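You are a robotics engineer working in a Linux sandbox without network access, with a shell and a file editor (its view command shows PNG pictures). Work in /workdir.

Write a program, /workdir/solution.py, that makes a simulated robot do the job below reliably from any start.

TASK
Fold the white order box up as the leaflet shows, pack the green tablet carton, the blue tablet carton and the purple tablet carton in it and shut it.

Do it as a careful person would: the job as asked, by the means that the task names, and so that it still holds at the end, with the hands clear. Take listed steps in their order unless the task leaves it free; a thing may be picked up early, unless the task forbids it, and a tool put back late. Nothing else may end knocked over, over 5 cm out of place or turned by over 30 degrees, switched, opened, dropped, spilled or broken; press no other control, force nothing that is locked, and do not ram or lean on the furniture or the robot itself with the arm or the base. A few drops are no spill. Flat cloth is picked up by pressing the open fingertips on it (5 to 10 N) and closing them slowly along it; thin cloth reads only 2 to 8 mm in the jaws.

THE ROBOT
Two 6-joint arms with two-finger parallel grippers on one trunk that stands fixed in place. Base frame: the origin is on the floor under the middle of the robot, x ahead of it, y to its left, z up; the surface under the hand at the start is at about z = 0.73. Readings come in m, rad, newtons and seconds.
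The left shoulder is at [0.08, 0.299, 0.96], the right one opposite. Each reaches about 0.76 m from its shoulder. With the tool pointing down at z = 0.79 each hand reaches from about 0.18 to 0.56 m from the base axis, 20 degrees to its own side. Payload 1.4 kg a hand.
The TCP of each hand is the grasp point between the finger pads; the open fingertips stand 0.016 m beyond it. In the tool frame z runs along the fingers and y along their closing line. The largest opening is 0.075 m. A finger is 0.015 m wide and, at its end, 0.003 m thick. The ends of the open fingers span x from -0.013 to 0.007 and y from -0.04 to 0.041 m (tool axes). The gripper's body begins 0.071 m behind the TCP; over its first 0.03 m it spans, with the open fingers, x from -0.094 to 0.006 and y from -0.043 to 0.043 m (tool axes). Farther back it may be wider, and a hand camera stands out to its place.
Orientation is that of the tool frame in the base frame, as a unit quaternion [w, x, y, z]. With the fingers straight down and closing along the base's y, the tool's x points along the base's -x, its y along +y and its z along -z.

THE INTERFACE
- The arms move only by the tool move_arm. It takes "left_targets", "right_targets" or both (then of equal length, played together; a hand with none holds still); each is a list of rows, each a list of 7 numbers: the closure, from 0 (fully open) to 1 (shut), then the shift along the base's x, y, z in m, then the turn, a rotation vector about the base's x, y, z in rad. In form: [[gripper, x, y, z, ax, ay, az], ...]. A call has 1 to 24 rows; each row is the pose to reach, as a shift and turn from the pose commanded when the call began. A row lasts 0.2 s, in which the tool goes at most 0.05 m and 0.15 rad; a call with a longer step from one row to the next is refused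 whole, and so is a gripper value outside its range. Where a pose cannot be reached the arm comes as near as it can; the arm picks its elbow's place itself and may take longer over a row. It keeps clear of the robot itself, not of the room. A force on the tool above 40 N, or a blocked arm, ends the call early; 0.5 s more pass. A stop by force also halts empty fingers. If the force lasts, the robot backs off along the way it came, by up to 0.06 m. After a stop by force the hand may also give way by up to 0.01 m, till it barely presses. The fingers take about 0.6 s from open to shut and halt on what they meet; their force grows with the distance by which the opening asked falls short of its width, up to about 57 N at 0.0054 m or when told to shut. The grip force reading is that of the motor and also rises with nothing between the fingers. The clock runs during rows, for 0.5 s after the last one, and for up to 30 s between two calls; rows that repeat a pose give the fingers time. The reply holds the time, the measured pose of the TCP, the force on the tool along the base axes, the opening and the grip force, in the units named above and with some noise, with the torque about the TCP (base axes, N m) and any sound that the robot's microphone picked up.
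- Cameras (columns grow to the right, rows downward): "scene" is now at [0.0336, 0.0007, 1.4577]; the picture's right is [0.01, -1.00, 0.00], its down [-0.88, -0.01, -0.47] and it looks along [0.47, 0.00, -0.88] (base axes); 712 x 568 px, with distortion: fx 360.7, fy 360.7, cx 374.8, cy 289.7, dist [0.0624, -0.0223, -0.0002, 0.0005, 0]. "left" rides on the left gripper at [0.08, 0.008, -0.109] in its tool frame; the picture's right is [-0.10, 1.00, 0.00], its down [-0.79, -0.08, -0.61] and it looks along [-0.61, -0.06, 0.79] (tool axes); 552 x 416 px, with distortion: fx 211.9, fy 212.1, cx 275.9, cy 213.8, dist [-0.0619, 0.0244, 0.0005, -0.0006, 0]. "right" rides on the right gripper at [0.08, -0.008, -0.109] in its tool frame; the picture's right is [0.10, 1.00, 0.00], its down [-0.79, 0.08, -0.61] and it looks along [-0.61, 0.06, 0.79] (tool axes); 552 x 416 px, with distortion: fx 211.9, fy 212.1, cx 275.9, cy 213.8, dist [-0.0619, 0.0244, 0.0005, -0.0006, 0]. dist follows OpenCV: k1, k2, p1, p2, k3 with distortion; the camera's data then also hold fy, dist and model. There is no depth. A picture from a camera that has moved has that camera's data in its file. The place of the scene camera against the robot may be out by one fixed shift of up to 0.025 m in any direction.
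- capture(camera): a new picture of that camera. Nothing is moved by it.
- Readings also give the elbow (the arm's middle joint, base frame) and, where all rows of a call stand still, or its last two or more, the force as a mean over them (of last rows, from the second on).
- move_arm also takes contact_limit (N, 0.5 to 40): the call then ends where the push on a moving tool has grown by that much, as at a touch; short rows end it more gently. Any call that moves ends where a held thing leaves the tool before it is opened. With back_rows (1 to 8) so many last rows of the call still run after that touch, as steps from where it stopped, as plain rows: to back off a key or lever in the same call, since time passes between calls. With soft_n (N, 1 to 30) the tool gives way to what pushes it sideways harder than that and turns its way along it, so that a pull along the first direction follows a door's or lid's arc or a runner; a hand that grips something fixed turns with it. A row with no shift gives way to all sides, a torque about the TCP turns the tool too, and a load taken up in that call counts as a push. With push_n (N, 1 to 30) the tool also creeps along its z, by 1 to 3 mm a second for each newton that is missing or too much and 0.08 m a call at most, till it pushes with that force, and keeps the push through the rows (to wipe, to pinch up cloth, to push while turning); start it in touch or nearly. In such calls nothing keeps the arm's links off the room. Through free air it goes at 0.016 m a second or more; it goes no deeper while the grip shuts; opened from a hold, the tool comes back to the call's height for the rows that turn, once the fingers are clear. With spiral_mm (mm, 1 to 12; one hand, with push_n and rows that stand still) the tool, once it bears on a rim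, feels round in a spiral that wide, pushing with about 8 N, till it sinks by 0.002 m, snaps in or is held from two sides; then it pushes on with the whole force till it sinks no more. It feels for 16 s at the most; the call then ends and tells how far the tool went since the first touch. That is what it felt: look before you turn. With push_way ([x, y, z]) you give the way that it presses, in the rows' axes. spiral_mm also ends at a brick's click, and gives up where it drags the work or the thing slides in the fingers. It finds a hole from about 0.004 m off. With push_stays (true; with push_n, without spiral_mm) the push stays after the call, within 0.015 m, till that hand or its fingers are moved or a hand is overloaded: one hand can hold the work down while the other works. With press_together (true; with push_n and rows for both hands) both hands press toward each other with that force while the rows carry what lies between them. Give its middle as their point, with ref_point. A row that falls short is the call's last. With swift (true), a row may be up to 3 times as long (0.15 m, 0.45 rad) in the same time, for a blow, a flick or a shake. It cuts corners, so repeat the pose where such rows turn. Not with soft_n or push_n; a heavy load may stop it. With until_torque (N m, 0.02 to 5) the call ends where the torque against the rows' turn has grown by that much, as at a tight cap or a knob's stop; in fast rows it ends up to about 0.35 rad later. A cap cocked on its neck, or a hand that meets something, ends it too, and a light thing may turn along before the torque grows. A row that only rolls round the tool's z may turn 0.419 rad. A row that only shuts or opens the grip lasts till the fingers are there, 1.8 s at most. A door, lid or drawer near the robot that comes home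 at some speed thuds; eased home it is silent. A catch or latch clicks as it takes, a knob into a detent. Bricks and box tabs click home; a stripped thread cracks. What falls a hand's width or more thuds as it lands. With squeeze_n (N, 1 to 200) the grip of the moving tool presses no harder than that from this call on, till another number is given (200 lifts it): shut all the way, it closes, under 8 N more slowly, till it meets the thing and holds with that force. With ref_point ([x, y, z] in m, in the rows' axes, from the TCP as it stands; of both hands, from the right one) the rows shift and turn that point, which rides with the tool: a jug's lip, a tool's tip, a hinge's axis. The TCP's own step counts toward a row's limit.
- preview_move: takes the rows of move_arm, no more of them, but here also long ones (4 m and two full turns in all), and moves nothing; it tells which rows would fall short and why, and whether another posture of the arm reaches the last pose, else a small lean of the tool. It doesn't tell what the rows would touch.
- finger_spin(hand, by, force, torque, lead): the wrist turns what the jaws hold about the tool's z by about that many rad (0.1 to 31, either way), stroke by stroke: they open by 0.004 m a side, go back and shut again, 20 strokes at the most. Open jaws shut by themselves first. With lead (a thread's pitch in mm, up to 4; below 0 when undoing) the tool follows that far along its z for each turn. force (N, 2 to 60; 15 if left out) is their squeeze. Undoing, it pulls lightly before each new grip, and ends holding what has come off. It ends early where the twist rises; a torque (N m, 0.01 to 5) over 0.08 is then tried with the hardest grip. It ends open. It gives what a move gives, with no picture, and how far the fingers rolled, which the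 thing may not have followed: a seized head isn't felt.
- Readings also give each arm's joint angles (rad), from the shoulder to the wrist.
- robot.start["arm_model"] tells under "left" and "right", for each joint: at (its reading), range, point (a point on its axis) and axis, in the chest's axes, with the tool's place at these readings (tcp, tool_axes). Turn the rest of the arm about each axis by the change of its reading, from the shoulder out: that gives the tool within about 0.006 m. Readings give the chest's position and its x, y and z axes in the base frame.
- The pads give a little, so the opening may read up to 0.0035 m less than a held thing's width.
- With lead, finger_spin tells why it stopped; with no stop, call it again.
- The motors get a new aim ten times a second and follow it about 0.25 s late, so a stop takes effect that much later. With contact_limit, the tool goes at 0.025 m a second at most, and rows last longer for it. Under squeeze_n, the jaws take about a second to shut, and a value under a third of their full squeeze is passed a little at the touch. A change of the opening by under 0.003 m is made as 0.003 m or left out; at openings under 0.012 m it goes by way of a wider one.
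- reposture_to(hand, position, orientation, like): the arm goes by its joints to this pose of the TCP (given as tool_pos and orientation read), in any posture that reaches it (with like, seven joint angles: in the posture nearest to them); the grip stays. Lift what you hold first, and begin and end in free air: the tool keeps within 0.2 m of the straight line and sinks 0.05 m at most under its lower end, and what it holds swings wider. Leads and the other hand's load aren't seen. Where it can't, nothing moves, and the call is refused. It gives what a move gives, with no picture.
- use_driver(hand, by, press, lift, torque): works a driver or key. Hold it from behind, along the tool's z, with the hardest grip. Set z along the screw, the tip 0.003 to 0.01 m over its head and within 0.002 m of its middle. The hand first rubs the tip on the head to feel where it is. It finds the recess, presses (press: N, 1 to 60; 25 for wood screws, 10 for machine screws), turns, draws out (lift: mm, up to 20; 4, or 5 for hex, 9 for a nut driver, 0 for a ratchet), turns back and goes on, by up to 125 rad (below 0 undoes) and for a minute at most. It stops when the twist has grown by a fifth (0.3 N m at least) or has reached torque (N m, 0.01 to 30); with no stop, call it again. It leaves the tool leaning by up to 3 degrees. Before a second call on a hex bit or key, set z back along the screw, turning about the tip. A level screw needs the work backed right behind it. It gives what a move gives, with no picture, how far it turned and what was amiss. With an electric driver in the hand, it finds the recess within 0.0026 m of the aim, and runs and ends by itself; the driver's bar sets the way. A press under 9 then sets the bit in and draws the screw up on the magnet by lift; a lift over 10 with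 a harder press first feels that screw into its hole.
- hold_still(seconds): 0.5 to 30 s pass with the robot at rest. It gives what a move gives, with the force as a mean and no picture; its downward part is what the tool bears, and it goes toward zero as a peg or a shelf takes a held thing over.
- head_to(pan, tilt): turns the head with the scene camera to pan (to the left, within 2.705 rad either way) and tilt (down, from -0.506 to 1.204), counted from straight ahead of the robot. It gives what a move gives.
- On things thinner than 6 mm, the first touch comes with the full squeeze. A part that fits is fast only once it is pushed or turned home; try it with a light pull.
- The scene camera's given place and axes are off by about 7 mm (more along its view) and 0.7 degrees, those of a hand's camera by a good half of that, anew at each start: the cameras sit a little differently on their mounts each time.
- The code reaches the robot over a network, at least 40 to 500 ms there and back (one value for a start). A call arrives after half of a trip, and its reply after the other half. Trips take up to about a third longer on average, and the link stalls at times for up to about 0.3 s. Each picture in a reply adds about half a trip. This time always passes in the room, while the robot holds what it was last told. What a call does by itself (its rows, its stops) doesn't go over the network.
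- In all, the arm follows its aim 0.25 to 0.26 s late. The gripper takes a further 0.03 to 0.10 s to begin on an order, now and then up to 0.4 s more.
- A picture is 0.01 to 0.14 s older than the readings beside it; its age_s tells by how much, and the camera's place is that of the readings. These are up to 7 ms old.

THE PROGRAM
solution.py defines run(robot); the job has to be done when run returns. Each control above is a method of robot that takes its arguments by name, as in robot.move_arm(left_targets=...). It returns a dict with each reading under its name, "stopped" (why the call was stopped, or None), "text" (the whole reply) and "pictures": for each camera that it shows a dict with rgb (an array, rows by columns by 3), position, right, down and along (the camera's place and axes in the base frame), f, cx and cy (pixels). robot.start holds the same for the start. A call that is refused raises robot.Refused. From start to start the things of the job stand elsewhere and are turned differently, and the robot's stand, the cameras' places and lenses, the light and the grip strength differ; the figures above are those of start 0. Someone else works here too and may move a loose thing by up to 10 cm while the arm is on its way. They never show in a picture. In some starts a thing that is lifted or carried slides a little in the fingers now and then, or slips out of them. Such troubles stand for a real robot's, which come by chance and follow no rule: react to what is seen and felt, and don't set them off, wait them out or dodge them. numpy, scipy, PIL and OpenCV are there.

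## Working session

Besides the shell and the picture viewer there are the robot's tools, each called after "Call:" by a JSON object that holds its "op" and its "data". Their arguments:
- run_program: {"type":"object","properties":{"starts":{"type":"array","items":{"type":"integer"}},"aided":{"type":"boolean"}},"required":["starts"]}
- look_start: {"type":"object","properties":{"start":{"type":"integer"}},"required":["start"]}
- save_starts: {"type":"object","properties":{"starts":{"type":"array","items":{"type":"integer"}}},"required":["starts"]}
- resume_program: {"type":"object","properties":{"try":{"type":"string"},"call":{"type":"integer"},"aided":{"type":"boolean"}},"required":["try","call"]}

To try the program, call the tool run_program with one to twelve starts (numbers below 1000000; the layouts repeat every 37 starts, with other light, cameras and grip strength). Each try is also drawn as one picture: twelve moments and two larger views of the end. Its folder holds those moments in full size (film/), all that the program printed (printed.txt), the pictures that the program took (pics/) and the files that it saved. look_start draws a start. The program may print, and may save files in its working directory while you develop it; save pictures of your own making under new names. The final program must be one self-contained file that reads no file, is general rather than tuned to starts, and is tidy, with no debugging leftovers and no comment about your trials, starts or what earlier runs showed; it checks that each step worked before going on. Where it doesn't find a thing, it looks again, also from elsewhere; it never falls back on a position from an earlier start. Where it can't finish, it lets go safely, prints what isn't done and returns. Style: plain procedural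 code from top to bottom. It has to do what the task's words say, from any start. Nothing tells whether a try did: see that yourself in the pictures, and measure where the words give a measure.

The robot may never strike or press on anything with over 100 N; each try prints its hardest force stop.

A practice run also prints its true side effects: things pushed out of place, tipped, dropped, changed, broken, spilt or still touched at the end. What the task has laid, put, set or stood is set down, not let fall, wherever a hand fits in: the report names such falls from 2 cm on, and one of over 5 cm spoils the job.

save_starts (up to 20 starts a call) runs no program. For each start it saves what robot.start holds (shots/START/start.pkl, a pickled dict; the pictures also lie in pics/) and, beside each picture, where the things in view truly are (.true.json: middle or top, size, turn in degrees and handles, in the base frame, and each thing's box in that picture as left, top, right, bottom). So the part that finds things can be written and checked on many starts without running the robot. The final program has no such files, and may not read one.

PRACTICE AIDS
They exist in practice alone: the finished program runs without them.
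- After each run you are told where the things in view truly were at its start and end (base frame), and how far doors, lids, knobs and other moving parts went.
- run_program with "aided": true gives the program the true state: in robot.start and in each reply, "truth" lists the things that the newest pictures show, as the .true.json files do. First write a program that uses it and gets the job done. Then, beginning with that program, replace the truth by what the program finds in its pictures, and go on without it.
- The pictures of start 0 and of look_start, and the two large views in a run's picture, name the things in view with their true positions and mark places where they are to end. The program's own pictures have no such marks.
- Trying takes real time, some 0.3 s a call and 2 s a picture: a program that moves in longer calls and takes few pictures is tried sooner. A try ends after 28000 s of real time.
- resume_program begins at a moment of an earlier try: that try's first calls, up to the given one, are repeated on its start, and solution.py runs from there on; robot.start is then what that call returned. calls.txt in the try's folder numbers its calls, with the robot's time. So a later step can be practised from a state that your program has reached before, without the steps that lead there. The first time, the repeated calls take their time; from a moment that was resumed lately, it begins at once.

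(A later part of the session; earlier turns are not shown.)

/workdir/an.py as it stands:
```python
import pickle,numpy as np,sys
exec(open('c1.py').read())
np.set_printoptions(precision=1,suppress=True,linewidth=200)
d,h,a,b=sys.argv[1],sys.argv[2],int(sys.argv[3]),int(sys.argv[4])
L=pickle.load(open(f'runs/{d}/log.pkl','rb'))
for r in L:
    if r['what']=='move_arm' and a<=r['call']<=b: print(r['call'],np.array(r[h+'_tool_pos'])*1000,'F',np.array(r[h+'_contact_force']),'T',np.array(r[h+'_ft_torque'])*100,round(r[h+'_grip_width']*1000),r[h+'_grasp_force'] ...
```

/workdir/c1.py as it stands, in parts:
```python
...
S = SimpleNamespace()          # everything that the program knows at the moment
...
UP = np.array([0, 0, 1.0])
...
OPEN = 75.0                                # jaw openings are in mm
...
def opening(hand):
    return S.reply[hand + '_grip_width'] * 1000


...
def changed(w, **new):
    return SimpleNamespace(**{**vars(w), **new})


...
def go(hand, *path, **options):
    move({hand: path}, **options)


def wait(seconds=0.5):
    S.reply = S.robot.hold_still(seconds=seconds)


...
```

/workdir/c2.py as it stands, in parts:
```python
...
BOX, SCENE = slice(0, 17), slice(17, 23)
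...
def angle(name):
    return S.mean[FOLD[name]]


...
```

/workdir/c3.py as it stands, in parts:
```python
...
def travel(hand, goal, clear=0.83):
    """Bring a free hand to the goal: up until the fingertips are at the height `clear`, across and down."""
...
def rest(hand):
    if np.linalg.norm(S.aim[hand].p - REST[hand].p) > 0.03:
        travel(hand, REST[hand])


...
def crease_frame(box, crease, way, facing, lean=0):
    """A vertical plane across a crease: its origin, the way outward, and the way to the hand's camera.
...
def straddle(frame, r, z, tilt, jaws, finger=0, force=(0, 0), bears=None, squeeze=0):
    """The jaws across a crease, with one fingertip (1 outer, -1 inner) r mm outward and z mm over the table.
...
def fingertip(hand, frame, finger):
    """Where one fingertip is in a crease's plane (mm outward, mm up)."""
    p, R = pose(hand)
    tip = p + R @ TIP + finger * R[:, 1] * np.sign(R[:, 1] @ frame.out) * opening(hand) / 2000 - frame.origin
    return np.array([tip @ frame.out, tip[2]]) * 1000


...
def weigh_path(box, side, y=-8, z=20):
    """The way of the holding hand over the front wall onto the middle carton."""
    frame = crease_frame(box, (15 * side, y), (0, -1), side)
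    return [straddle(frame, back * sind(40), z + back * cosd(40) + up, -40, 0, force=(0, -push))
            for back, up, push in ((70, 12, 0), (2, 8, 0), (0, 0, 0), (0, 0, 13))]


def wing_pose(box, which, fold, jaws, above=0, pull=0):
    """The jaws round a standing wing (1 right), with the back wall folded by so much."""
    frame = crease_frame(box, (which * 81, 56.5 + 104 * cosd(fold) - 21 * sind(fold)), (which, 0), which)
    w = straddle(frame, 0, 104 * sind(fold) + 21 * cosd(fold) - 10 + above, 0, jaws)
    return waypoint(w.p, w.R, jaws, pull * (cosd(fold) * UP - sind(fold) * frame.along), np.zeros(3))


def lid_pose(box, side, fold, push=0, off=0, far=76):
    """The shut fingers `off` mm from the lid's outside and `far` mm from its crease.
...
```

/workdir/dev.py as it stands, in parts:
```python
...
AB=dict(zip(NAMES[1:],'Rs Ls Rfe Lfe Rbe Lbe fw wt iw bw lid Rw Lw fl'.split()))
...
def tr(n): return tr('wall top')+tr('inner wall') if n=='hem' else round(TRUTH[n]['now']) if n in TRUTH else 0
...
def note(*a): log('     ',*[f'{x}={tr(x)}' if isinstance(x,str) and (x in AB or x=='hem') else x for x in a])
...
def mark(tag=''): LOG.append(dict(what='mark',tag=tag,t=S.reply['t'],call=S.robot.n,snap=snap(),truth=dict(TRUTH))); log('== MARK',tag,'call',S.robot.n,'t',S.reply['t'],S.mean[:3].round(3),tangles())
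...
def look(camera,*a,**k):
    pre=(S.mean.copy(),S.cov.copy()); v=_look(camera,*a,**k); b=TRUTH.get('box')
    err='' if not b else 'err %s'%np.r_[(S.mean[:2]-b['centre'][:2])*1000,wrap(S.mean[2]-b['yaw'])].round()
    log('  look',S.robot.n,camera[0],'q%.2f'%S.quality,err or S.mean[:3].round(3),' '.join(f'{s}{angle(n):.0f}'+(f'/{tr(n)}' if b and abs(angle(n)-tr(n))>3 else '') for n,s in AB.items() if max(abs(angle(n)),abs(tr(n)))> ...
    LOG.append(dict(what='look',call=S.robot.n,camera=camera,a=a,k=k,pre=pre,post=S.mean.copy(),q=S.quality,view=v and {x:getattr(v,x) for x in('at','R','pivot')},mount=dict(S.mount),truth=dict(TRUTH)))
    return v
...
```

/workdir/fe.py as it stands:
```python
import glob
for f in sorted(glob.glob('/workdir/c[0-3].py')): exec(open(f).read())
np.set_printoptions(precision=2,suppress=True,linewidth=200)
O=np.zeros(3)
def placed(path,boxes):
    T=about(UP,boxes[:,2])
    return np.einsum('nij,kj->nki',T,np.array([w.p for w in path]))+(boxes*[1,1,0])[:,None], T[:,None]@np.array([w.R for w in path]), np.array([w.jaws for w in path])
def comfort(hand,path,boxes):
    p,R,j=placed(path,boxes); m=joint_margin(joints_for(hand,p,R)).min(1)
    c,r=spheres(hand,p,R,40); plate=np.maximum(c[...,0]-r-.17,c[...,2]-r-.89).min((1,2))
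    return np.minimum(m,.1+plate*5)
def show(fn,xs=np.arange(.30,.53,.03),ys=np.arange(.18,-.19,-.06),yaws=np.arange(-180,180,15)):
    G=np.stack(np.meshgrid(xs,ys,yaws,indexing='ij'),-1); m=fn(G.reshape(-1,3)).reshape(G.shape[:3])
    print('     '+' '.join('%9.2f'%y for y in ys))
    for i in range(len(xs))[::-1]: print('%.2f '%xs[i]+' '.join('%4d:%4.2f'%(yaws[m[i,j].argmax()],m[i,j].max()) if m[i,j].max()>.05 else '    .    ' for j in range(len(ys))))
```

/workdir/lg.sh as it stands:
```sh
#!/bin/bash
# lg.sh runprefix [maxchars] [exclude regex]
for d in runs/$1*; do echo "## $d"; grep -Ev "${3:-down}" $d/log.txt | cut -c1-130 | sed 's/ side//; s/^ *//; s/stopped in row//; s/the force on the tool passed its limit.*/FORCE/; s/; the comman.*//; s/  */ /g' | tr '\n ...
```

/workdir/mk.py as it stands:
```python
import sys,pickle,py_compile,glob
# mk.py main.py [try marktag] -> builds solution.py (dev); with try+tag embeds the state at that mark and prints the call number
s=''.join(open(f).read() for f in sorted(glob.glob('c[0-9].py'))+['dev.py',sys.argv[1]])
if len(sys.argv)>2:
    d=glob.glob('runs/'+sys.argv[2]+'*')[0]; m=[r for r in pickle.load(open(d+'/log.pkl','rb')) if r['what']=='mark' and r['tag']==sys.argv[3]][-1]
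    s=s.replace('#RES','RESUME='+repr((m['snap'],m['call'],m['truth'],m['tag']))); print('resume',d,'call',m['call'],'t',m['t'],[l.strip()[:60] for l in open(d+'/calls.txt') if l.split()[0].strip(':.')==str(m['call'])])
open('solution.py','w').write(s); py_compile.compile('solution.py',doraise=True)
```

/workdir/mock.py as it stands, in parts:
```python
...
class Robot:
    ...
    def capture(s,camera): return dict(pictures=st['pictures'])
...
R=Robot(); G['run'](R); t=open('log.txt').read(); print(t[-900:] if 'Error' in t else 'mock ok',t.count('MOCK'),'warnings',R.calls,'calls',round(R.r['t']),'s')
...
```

Call:
{"op": "resume_program", "data": {"try": "047_start4", "call": 583, "aided": true}}

```text
start 4: the program ran to its end; ended at 941 s after 49 calls; force stops 0; side effects: none; picture: runs/051_start4/film.png
truly, at the start (base frame, m): white order box middle [0.359, 0.01, 0.731], turned -93.0 degrees; green tablet carton middle [0.303, 0.261, 0.738], turned -142.0 degrees; white order box inside top [0.361, 0.01, 0.733], turned -93.0 degrees; blue tablet carton middle [0.516, 0.186, 0.738], turned -15.0 degrees; purple tablet carton middle [0.472, -0.189, 0.738], turned 132.0 degrees; white order box right front ear middle [0.275, -0.093, 0.731], turned to -0.0 degrees (shut 90.0, open 0.0); white order box right side middle [0.354, -0.097, 0.731], turned to 0.0 degrees (shut 90.0, open 0.0); white order box right back ear middle [0.43, -0.1, 0.731], turned to 0.0 degrees (shut 90.0, open 0.0); white order box front wall middle [0.282, 0.014, 0.731], turned to -0.0 degrees (shut 90.0, open 0.0); white order box wall top middle [0.258, 0.015, 0.731], turned to -0.0 degrees (shut 90.0, open 0.0); white order box inner wall middle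 [0.234, 0.016, 0.731], turned to 0.0 degrees (shut 90.0, open 0.0); white order box back wall middle [0.436, 0.006, 0.731], turned to -0.0 degrees (shut 90.0, open 0.0); white order box left front ear middle [0.286, 0.121, 0.731], turned to -0.0 degrees (shut 90.0, open 0.0); white order box left side middle [0.364, 0.117, 0.731], turned to 0.0 degrees (shut 90.0, open 0.0); white order box right lid wing middle [0.506, -0.094, 0.731], turned to 0.0 degrees (shut 90.0, open 0.0); white order box lid middle [0.508, 0.003, 0.731], turned to -0.0 degrees (shut 90.0, open 0.0)
truly, at the end (base frame, m): white order box middle [0.347, 0.218, 0.732], turned -175.0 degrees; green tablet carton middle [0.303, 0.294, 0.738], turned -174.0 degrees; white order box inside top [0.347, 0.217, 0.733], turned -175.0 degrees; blue tablet carton middle [0.516, 0.186, 0.738], turned -15.0 degrees; purple tablet carton middle [0.501, -0.303, 0.738], turned 171.0 degrees; white order box lid flap middle [0.358, 0.078, 0.843], turned to 102.7 degrees (shut 90.0, open 0.0); white order box lid middle [0.357, 0.097, 0.796], turned to 10.9 degrees (shut 90.0, open 0.0); white order box left lid wing middle [0.438, 0.113, 0.808], turned to 88.9 degrees (shut 90.0, open 0.0); white order box right lid wing middle [0.274, 0.1, 0.808], turned to 89.9 degrees (shut 90.0, open 0.0); white order box back wall middle [0.353, 0.146, 0.744], turned to 38.6 degrees (shut 90.0, open 0.0); white order box left back ear middle [0.414, 0.17, 0.752], turned to 88.6 degrees (shut 90.0, open 0.0); white order box right back ear middle [0.288, 0.16, 0.752], turned to 88.4 degrees (shut 90.0, open 0.0); white order box wall top middle [0.343, 0.272, 0.772], turned to 95.0 degrees (shut 90.0, open 0.0); white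 order box right front ear middle [0.282, 0.267, 0.752], turned to 89.5 degrees (shut 90.0, open 0.0); white order box left side middle [0.433, 0.225, 0.752], turned to 89.7 degrees (shut 90.0, open 0.0); white order box right side middle [0.261, 0.212, 0.752], turned to 89.7 degrees (shut 90.0, open 0.0)
truly, parts that move: white order box right front ear turns from 90 (shut) to 0 (open) degrees: -0 at the start, -0 to 89.5 on the way, 89.5 at the end; white order box right side turns from 90 (shut) to 0 (open) degrees: 0 at the start, 0 to 89.8 on the way, 89.7 at the end; white order box right back ear turns from 90 (shut) to 0 (open) degrees: 0 at the start, 0 to 90.1 on the way, 88.4 at the end; white order box front wall turns from 90 (shut) to 0 (open) degrees: -0 at the start, -0 to 89.4 on the way, 89.3 at the end; white order box wall top turns from 90 (shut) to 0 (open) degrees: -0 at the start, -0 to 95 on the way, 95 at the end; white order box inner wall turns from 90 (shut) to 0 (open) degrees: 0 at the start, 0 to 93 on the way, 84 at the end; white order box back wall turns from 90 (shut) to 0 (open) degrees: -0 at the start, -0.1 to 90.6 on the way, 38.6 at the end; white order box left front ear turns from 90 (shut) to 0 (open) degrees: -0 at the start, -0 to 89.5 on the way, 89.5 at the end
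```

```bash
cd /workdir && ./lg.sh 051 4500 'down' | sed 's/Rs[89][0-9/]* Ls[89][0-9/]* //g; s/Rfe[0-9/]* Lfe[0-9/]* //g'
```

```text
## runs/051_start4
look 586 l q0.76 err [6. 2. 0.] Rbe90 Lbe88 fw92 wt84 iw92 Rw92 Lw92/89 fl105|fw89 bw0 lid0 Rw91 Lw89 fl102 [0.362, 0.037, 0.731] -179.0 0|look 592 r q0.88 err [7. 3. 0.] Rbe90 Lbe88 fw92 wt84/94 iw92/85 Rw93 Lw92/89 fl106/102|wing 2.5|36 fw89 bw30 lid-1 Rw90 Lw89 fl102 [0.362, 0.037, 0.733] -179.0 2|72 fw89 bw62 lid-4 Rw90 Lw89 fl103 [0.361, 0.039, 0.732] 179.0 1|fw89 bw29 lid-4 Rw90 Lw89 fl103 [0.362, 0.039, 0.731] 180.0 0|look 604 r q0.87 err [6. 1. 1.] Rbe90 Lbe88 fw92 wt84/95 iw93/84 bw30 lid0/-4 Rw93 Lw92/89 fl106|== MARK lifted call 604 t 906.8 [ 0.368 0.04 -179.083] Rbe87 Lbe87 fw89 wt95 iw84 bw29 lid-4 Rw90 Lw89|fw89 bw29 lid0 Rw90 Lw89 fl103 [0.362, 0.039, 0.731] 180.0 0|70 fw89 bw68 lid7 Rw90 Lw89 fl103 [0.362, 0.039, 0.732] 180.0 0|100 fw89 bw90 lid8 Rw90 Lw89 fl103 [0.362, 0.039, 0.731] 180.0 0|130 fw89 bw91 lid30 Rw90 Lw89 fl103 [0.362, 0.039, 0.731] 180.0 0|== MARK over call 613 t 916.7 [ 0.368 0.04 -179.083] Rbe90 Lbe90 fw89 wt95 iw84 bw91 lid30 Rw90 Lw89 f|out fw89 bw54 lid13 Rw90 Lw89 fl103 [0.357, 0.139, 0.732] -179.0 0|145 fw89 bw48 lid12 Rw90 Lw89 fl103 [0.356, 0.17, 0.732] -179.0 0|160 fw89 bw48 lid12 Rw90 Lw89 fl103 [0.355, 0.18, 0.732] -177.0 0|== MARK alone call 621 t 925.3 [ 0.368 0.04 -179.083] Rbe89 Lbe89 fw89 wt95 iw84 bw48 lid12 Rw90 Lw89 |170 fw89 bw48 lid12 Rw90 Lw89 fl103 [0.353, 0.188, 0.732] -176.0 0|180 fw89 bw48 lid12 Rw90 Lw89 fl103 [0.353, 0.194, 0.732] -175.0 0|fw89 bw38 lid11 Rw90 Lw89 fl103 [0.347, 0.217, 0.736] -176.0 5|== MARK pressed call 627 t 928.1 [ 0.368 0.04 -179.083] Rbe88 Lbe89 fw89 wt95 iw84 bw38 lid11 Rw90 Lw8|fw89 bw39 lid11 Rw90 Lw89 fl103 [0.347, 0.218, 0.732] -175.0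 0|fw89 bw39 lid11 Rw90 Lw89 fl103 [0.347, 0.218, 0.732] -175.0 0|END 941.0 Rbe88 Lbe89 fw89 wt95 iw84 bw39 lid11 Rw90 Lw89 fl103|
```

```bash
cd /workdir && cat > m4.py <<'E'
def ta(): 
    S.robot.capture(camera='scene'); b=TRUTH['box']; return ' '.join(f'{a}{tr(n)}' for n,a in AB.items() if a in('bw','lid','Rw','Lw','fl','fw')),b['centre'],b['yaw'],b['tilt'],fingertip('right',crease_frame(S.mean[BOX],(0,56.5),(0,1),-1),0).round(),fingertip('left',crease_frame(S.mean[BOX],(0,0),(0,1),-1),0).round()
def main(tag):
    H,W='left','right'; hp=lambda:weigh_path(S.mean[BOX],1,6,3)
    if tag=='over':
        box=S.mean[BOX]; p=hp(); note(*ta())
        for f in (138,146,154):
            go(W,lid_pose(box,-1,f-4,4),lid_pose(box,-1,f,4)); note(f,*ta())
        mark('over2')
        go(H,p[2]); note('eased',*ta())
        go(H,p[1],p[0]); go(H,changed(p[0],p=p[0].p-.05*p[0].R[:,2])); note('out',*ta()); rest(H)
        for f in (160,):
            go(W,lid_pose(box,-1,f-3,4),lid_pose(box,-1,f,4)); note(f,*ta())
        mark('alone')
        for f in (170,180):
            go(W,lid_pose(box,-1,f,4)); note(f,*ta())
        go(W,lid_pose(box,-1,180,12)); note(*ta()); mark('pressed')
        wait(8)
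        go(W,lid_pose(box,-1,180),lid_pose(box,-1,180,off=60)); note(*ta()); wait(2); note(*ta())
E
python3 mk.py m4.py 051 over && python3 mock.py 4
```

```text
resume runs/051_start4 call 613 t 916.7 ['613 916.7 s capture']
mock ok 0 warnings 12 calls 16 s
== MARK over2 call 7 t 3.3 [   0.368    0.04  -179.083] 
== MARK alone call 15 t 11.8 [   0.368    0.04  -179.083] 
== MARK pressed call 21 t 14.7 [   0.368    0.04  -179.083] 
```

Call:
{"op": "resume_program", "data": {"try": "051_start4", "call": 613, "aided": true}}

```text
start 4: the program ran to its end; ended at 944 s after 26 calls; force stops 0; side effects: none; picture: runs/052_start4/film.png
truly, at the start (base frame, m): white order box middle [0.359, 0.01, 0.731], turned -93.0 degrees; green tablet carton middle [0.303, 0.261, 0.738], turned -142.0 degrees; white order box inside top [0.361, 0.01, 0.733], turned -93.0 degrees; blue tablet carton middle [0.516, 0.186, 0.738], turned -15.0 degrees; purple tablet carton middle [0.472, -0.189, 0.738], turned 132.0 degrees; white order box right front ear middle [0.275, -0.093, 0.731], turned to -0.0 degrees (shut 90.0, open 0.0); white order box right side middle [0.354, -0.097, 0.731], turned to 0.0 degrees (shut 90.0, open 0.0); white order box right back ear middle [0.43, -0.1, 0.731], turned to 0.0 degrees (shut 90.0, open 0.0); white order box front wall middle [0.282, 0.014, 0.731], turned to -0.0 degrees (shut 90.0, open 0.0); white order box wall top middle [0.258, 0.015, 0.731], turned to -0.0 degrees (shut 90.0, open 0.0); white order box inner wall middle [0.234, 0.016, 0.731], turned to 0.0 degrees (shut 90.0, open 0.0); white order box back wall middle [0.436, 0.006, 0.731], turned to -0.0 degrees (shut 90.0, open 0.0); white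 order box left front ear middle [0.286, 0.121, 0.731], turned to -0.0 degrees (shut 90.0, open 0.0); white order box left side middle [0.364, 0.117, 0.731], turned to 0.0 degrees (shut 90.0, open 0.0); white order box right lid wing middle [0.506, -0.094, 0.731], turned to 0.0 degrees (shut 90.0, open 0.0); white order box lid middle [0.508, 0.003, 0.731], turned to -0.0 degrees (shut 90.0, open 0.0)
truly, at the end (base frame, m): white order box middle [0.346, 0.216, 0.74], turned -176.0 degrees; green tablet carton middle [0.304, 0.292, 0.738], turned -169.0 degrees; white order box inside top [0.346, 0.214, 0.741], turned -176.0 degrees; blue tablet carton middle [0.516, 0.186, 0.738], turned -15.0 degrees; white order box lid flap middle [0.356, 0.074, 0.841], turned to 102.8 degrees (shut 90.0, open 0.0); white order box lid middle [0.355, 0.093, 0.794], turned to 13.6 degrees (shut 90.0, open 0.0); white order box left lid wing middle [0.436, 0.109, 0.806], turned to 88.8 degrees (shut 90.0, open 0.0); white order box right lid wing middle [0.272, 0.097, 0.806], turned to 89.9 degrees (shut 90.0, open 0.0); white order box back wall middle [0.351, 0.144, 0.744], turned to 44.4 degrees (shut 90.0, open 0.0); white order box left back ear middle [0.413, 0.165, 0.752], turned to 88.7 degrees (shut 90.0, open 0.0); white order box right back ear middle [0.287, 0.155, 0.752], turned to 88.5 degrees (shut 90.0, open 0.0); white order box wall top middle [0.342, 0.263, 0.788], turned to 95.1 degrees (shut 90.0, open 0.0); white order box right front ear middle [0.281, 0.261, 0.769], turned to 89.5 degrees (shut 90.0, open 0.0); white order box left side middle [0.432, 0.219, 0.761], turned to 89.8 degrees (shut 90.0, open 0.0); white order box front wall middle [0.342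, 0.269, 0.769], turned to 89.3 degrees (shut 90.0, open 0.0); white order box right side middle [0.26, 0.207, 0.761], turned to 89.8 degrees (shut 90.0, open 0.0)
truly, parts that move: white order box right front ear turns from 90 (shut) to 0 (open) degrees: -0 at the start, -0 to 89.5 on the way, 89.5 at the end; white order box right side turns from 90 (shut) to 0 (open) degrees: 0 at the start, 0 to 89.8 on the way, 89.8 at the end; white order box right back ear turns from 90 (shut) to 0 (open) degrees: 0 at the start, 0 to 90.1 on the way, 88.5 at the end; white order box front wall turns from 90 (shut) to 0 (open) degrees: -0 at the start, -0 to 89.4 on the way, 89.3 at the end; white order box wall top turns from 90 (shut) to 0 (open) degrees: -0 at the start, -0 to 95.1 on the way, 95.1 at the end; white order box inner wall turns from 90 (shut) to 0 (open) degrees: 0 at the start, 0 to 93 on the way, 83.9 at the end; white order box back wall turns from 90 (shut) to 0 (open) degrees: -0 at the start, -0.1 to 90.6 on the way, 44.4 at the end; white order box left front ear turns from 90 (shut) to 0 (open) degrees: -0 at the start, -0 to 89.5 on the way, 89.5 at the end
```

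```bash
cd /workdir && ./lg.sh 052 4500 'down' | sed 's/Rs[89][0-9/]* Ls[89][0-9/]* //g; s/Rfe[0-9/]* Lfe[0-9/]* //g'
```

```text
## runs/052_start4
fw89 bw91 lid30 Rw90 Lw89 fl103 [0.362, 0.039, 0.731] 180.0 0 [-44. 111.] [7. 0.]|138 fw89 bw91 lid30 Rw90 Lw89 fl103 [0.362, 0.039, 0.731] 180.0 0 [-44. 111.] [7. 0.]|146 fw89 bw91 lid30 Rw90 Lw89 fl102 [0.362, 0.039, 0.731] 180.0 0 [-45. 111.] [6. 0.]|154 fw89 bw91 lid30 Rw90 Lw89 fl102 [0.362, 0.04, 0.731] 180.0 0 [-45. 110.] [ 6. -0.]|== MARK over2 call 620 t 920.0 [ 0.368 0.04 -179.083] Rbe90 Lbe90 fw89 wt95 iw84 bw91 lid30 Rw90 Lw89 |eased fw89 bw91 lid31 Rw90 Lw89 fl99 [0.361, 0.049, 0.731] 175.0 0 [-51. 104.] [4. 4.]|out fw89 bw57 lid16 Rw90 Lw89 fl103 [0.353, 0.154, 0.732] -178.0 0 [-66. 76.] [-69. 106.]|160 fw89 bw55 lid15 Rw90 Lw89 fl103 [0.352, 0.162, 0.732] -178.0 0 [-66. 66.] [-343. 181.]|== MARK alone call 628 t 928.1 [ 0.368 0.04 -179.083] Rbe89 Lbe89 fw89 wt95 iw84 bw55 lid15 Rw90 Lw89 |170 fw89 bw54 lid15 Rw90 Lw89 fl103 [0.352, 0.172, 0.732] -176.0 0 [-72. 54.] [-343. 181.]|180 fw89 bw48 lid14 Rw90 Lw89 fl103 [0.349, 0.188, 0.732] -175.0 0 [-75. 42.] [-343. 181.]|fw89 bw42 lid14 Rw90 Lw89 fl104 [0.346, 0.215, 0.74] -176.0 9 [-66. 20.] [-343. 181.]|== MARK pressed call 634 t 930.9 [ 0.368 0.04 -179.083] Rbe89 Lbe89 fw89 wt95 iw84 bw42 lid14 Rw90 Lw8|fw89 bw44 lid14 Rw90 Lw89 fl103 [0.346, 0.216, 0.74] -176.0 9 [-75. 105.] [-343. 182.]|fw89 bw44 lid14 Rw90 Lw89 fl103 [0.346, 0.216, 0.74] -176.0 9 [-75. 106.] [-343. 182.]|END 943.9 Rbe88 Lbe89 fw89 wt95 iw84 bw44 lid14 Rw90 Lw89 fl103|
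```

```bash
cd /workdir && ls runs/052_start4/pics | grep png | tr '\n' ' '; python3 an.py 052_start4 right 614 623 'back wall,lid,lid flap'; python3 an.py 052_start4 left 614 623 'back wall,lid,lid flap'; python3 - <<'E'
import cv2,glob,numpy as np
f=sorted(glob.glob('runs/052_start4/pics/*scene.png'))
ims=[cv2.resize(cv2.imread(x)[190:420,230:500],None,fx=2.4,fy=2.4,interpolation=cv2.INTER_CUBIC) for x in (f[3],f[4])]
cv2.imwrite('pics/a1.png',np.hstack(ims))
E
```

```text
683_scene.png 684_scene.png 686_scene.png 688_scene.png 690_scene.png 692_scene.png 695_scene.png 698_scene.png 700_scene.png 702_scene.png 704_scene.png 707_scene.png 709_scene.png 615 [365.7  14.6 853.1] F [-2.6 -7.9  9.1] T [ 3. -1.  4.] 0 39.8 [91, 30, 103]
617 [365.5  15.7 853.5] F [ -1.4 -10.2  13. ] T [ 6. -3.  1.] 0 39.4 [91, 30, 102]
619 [365.2  16.5 853.6] F [ -2.7 -11.   16.3] T [ 8. -3.  5.] 0 39.0 [91, 30, 102]
621 [363.5  21.8 847.2] F [-1.2 -7.8 12.9] T [ 3. -9. -4.] 0 39.3 [91, 31, 99]
623 [363.3  37.  819.3] F [-0.7 -0.3  0.8] T [2. 1. 5.] 0 39.9 [58, 16, 103]
615 [359.   39.7 742.2] F [-2.   0.  14.1] T [25. -7.  9.] 0 37.8 [91, 30, 103]
617 [359.   39.8 742.2] F [-1.1  0.7 15.3] T [  9. -11.  18.] 0 37.5 [91, 30, 102]
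619 [359.   39.8 742.1] F [-2.   2.2 14.1] T [  0. -16.  16.] 0 37.6 [91, 30, 102]
621 [358.9  42.7 745.5] F [-0.7  3.2 -0.4] T [-34.  -7.   7.] 0 37.9 [91, 31, 99]
623 [344.1  84.8 807.7] F [ 0.3 -0.6 -2. ] T [2. 2. 5.] 0 38.0 [58, 16, 103]
```

View /workdir/pics/a1.png

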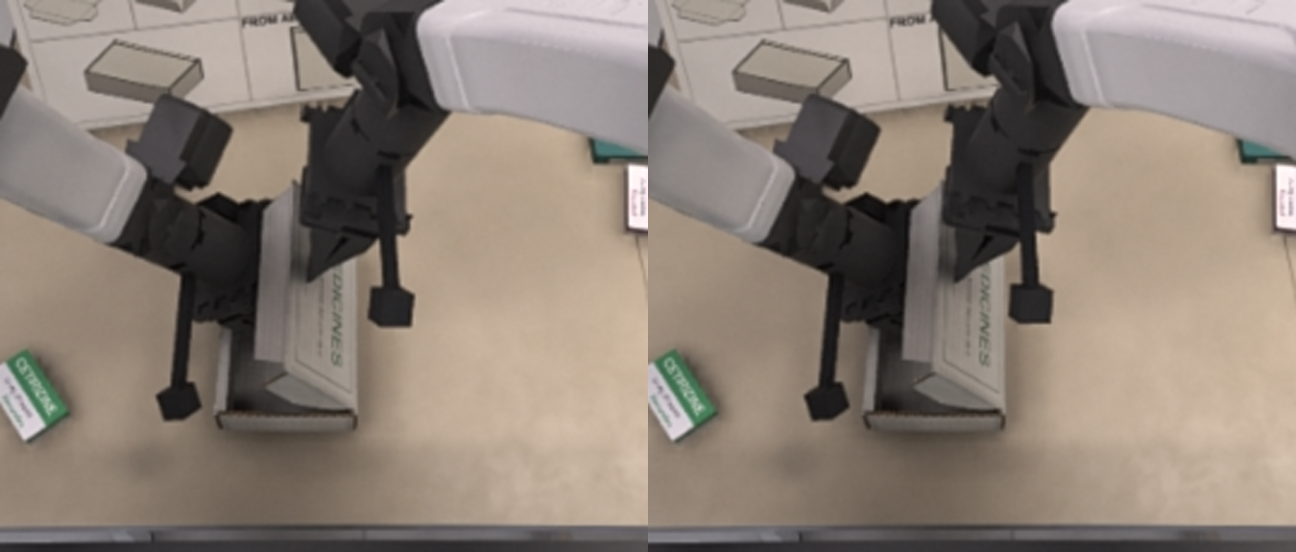

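```bash
cd /workdir && cat > m4.py <<'E'
def ta(): 
    S.robot.capture(camera='scene'); b=TRUTH['box']; return ' '.join(f'{a}{tr(n)}' for n,a in AB.items() if a in('bw','lid','Rw','Lw','fl','fw')),b['centre'],b['yaw'],b['tilt'],fingertip('right',crease_frame(S.mean[BOX],(0,56.5),(0,1),-1),0).round(),fingertip('left',crease_frame(S.mean[BOX],(0,0),(0,1),-1),0).round()
def main(tag):
    H,W='left','right'; hp=lambda:weigh_path(S.mean[BOX],1,-6,20)
    if tag=='flap2':
        c=np.array([.303+.004,.261+.002,-142+180]); g=lambda c,z,j,x=0,f=1:straddle(crease_frame(c,(x,0),(0,1),f),0,z,0,j)
        travel(H,g(c,60,OPEN)); go(H,g(c,5,OPEN),free=True); go(H,g(c,5,0),squeeze_n=25); wait(1); note('carton',opening(H))
        go(H,g(c,70,0)); pl=lambda z,j:straddle(crease_frame(S.mean[BOX],(0,2),(1,0),-1),0,z,0,j)
        go(H,pl(70,0)); go(H,pl(10,0),changed(pl(7,0))); go(H,*[pl(7,50)]*2,pl(70,50),squeeze_n=200)
        travel(H,changed(hp()[0],jaws=OPEN)); look(H); note(TRUTH['green tablet carton']); mark('packed'); tag='packed'
    if tag=='packed':
        p=hp()
        go(H,p[0],p[0],p[1],free=True); go(H,*p[2:],step=.005); note(*ta())
        travel(W,wing_pose(S.mean[BOX],1,0,OPEN,50)); look(W); box=S.mean[BOX]
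        go(W,wing_pose(box,1,0,30,50),wing_pose(box,1,0,30),free=True)
        go(W,wing_pose(box,1,0,0),squeeze_n=20); wait(1); note('wing',opening(W))
        go(W,*[wing_pose(box,1,f,0,pull=2.5) for f in range(12,73,12)]); note(*ta())
        wait(6)
        go(W,wing_pose(box,1,55,0),wing_pose(box,1,40,0),*[wing_pose(box,1,40,30)]*3,wing_pose(box,1,40,30,50),wing_pose(box,1,40,OPEN,50),squeeze_n=200)
        look(W,{'back wall':(10,70)}); mark('lifted'); tag='lifted'
    if tag=='lifted':
        box=S.mean[BOX]; f=angle('back wall')
        travel(W,lid_pose(box,-1,f,0,15,125),.87)
        go(W,lid_pose(box,-1,f,0,12),free=True)
        go(W,*[lid_pose(box,-1,f,2 if f<110 else 3) for f in range(50,121,10)]); note(*ta())
        for f in (128,135,142):
            go(W,lid_pose(box,-1,f,3.5)); note(f,*ta())
        mark('over'); tag='over'
    if tag=='over':
        box=S.mean[BOX]; p=hp()
        go(H,p[2]); note('eased',*ta())
        go(H,changed(p[0],p=p[0].p-.007*UP)); go(H,changed(p[0],p=p[0].p-.05*p[0].R[:,2])); note('out',*ta()); rest(H)
        for f in (150,160):
            go(W,lid_pose(box,-1,f-5,3),lid_pose(box,-1,f,3)); note(f,*ta())
        mark('alone')
        for f in (170,180):
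            go(W,lid_pose(box,-1,f,4)); note(f,*ta())
        go(W,lid_pose(box,-1,180,12)); note(*ta()); mark('pressed')
        wait(8)
        go(W,lid_pose(box,-1,180),lid_pose(box,-1,180,off=60)); note(*ta()); wait(2); note(*ta())
E
python3 mk.py m4.py 047 flap2 && python3 mock.py 4
```

```text
resume runs/047_start4 call 583 t 875.0 ['583 875.0 s capture']
mock ok 0 warnings 31 calls 59 s
== MARK packed call 9 t 19.2 [   0.37     0.04  -179.041] 
== MARK lifted call 20 t 34.3 [   0.37     0.04  -179.041] 
== MARK over call 30 t 45.1 [   0.37     0.04  -179.041] 
== MARK alone call 40 t 54.5 [   0.37     0.04  -179.041] 
== MARK pressed call 46 t 57.4 [   0.37     0.04  -179.041] 
```

```bash
cd /workdir && ls && wc -l c1.py c2.py c3.py dev.py m4.py m2.py fe.py mock.py
```

```text
__pycache__
an.py
c1.py
c2.py
c3.py
dev.py
fe.py
geo.py
lg.sh
lib2.py
m1.py
m2.py
m3.py
m4.py
mk.py
mock.py
old
ops3.py
pics
runs
shots
solution.py
start0
t1.py
t2.py
t3.py
t4.py
t5.py
t6.py
top.py
vis.py
vt.py
  253 c1.py
  389 c2.py
  360 c3.py
   45 dev.py
   40 m4.py
   30 m2.py
   15 fe.py
   36 mock.py
 1168 total
```

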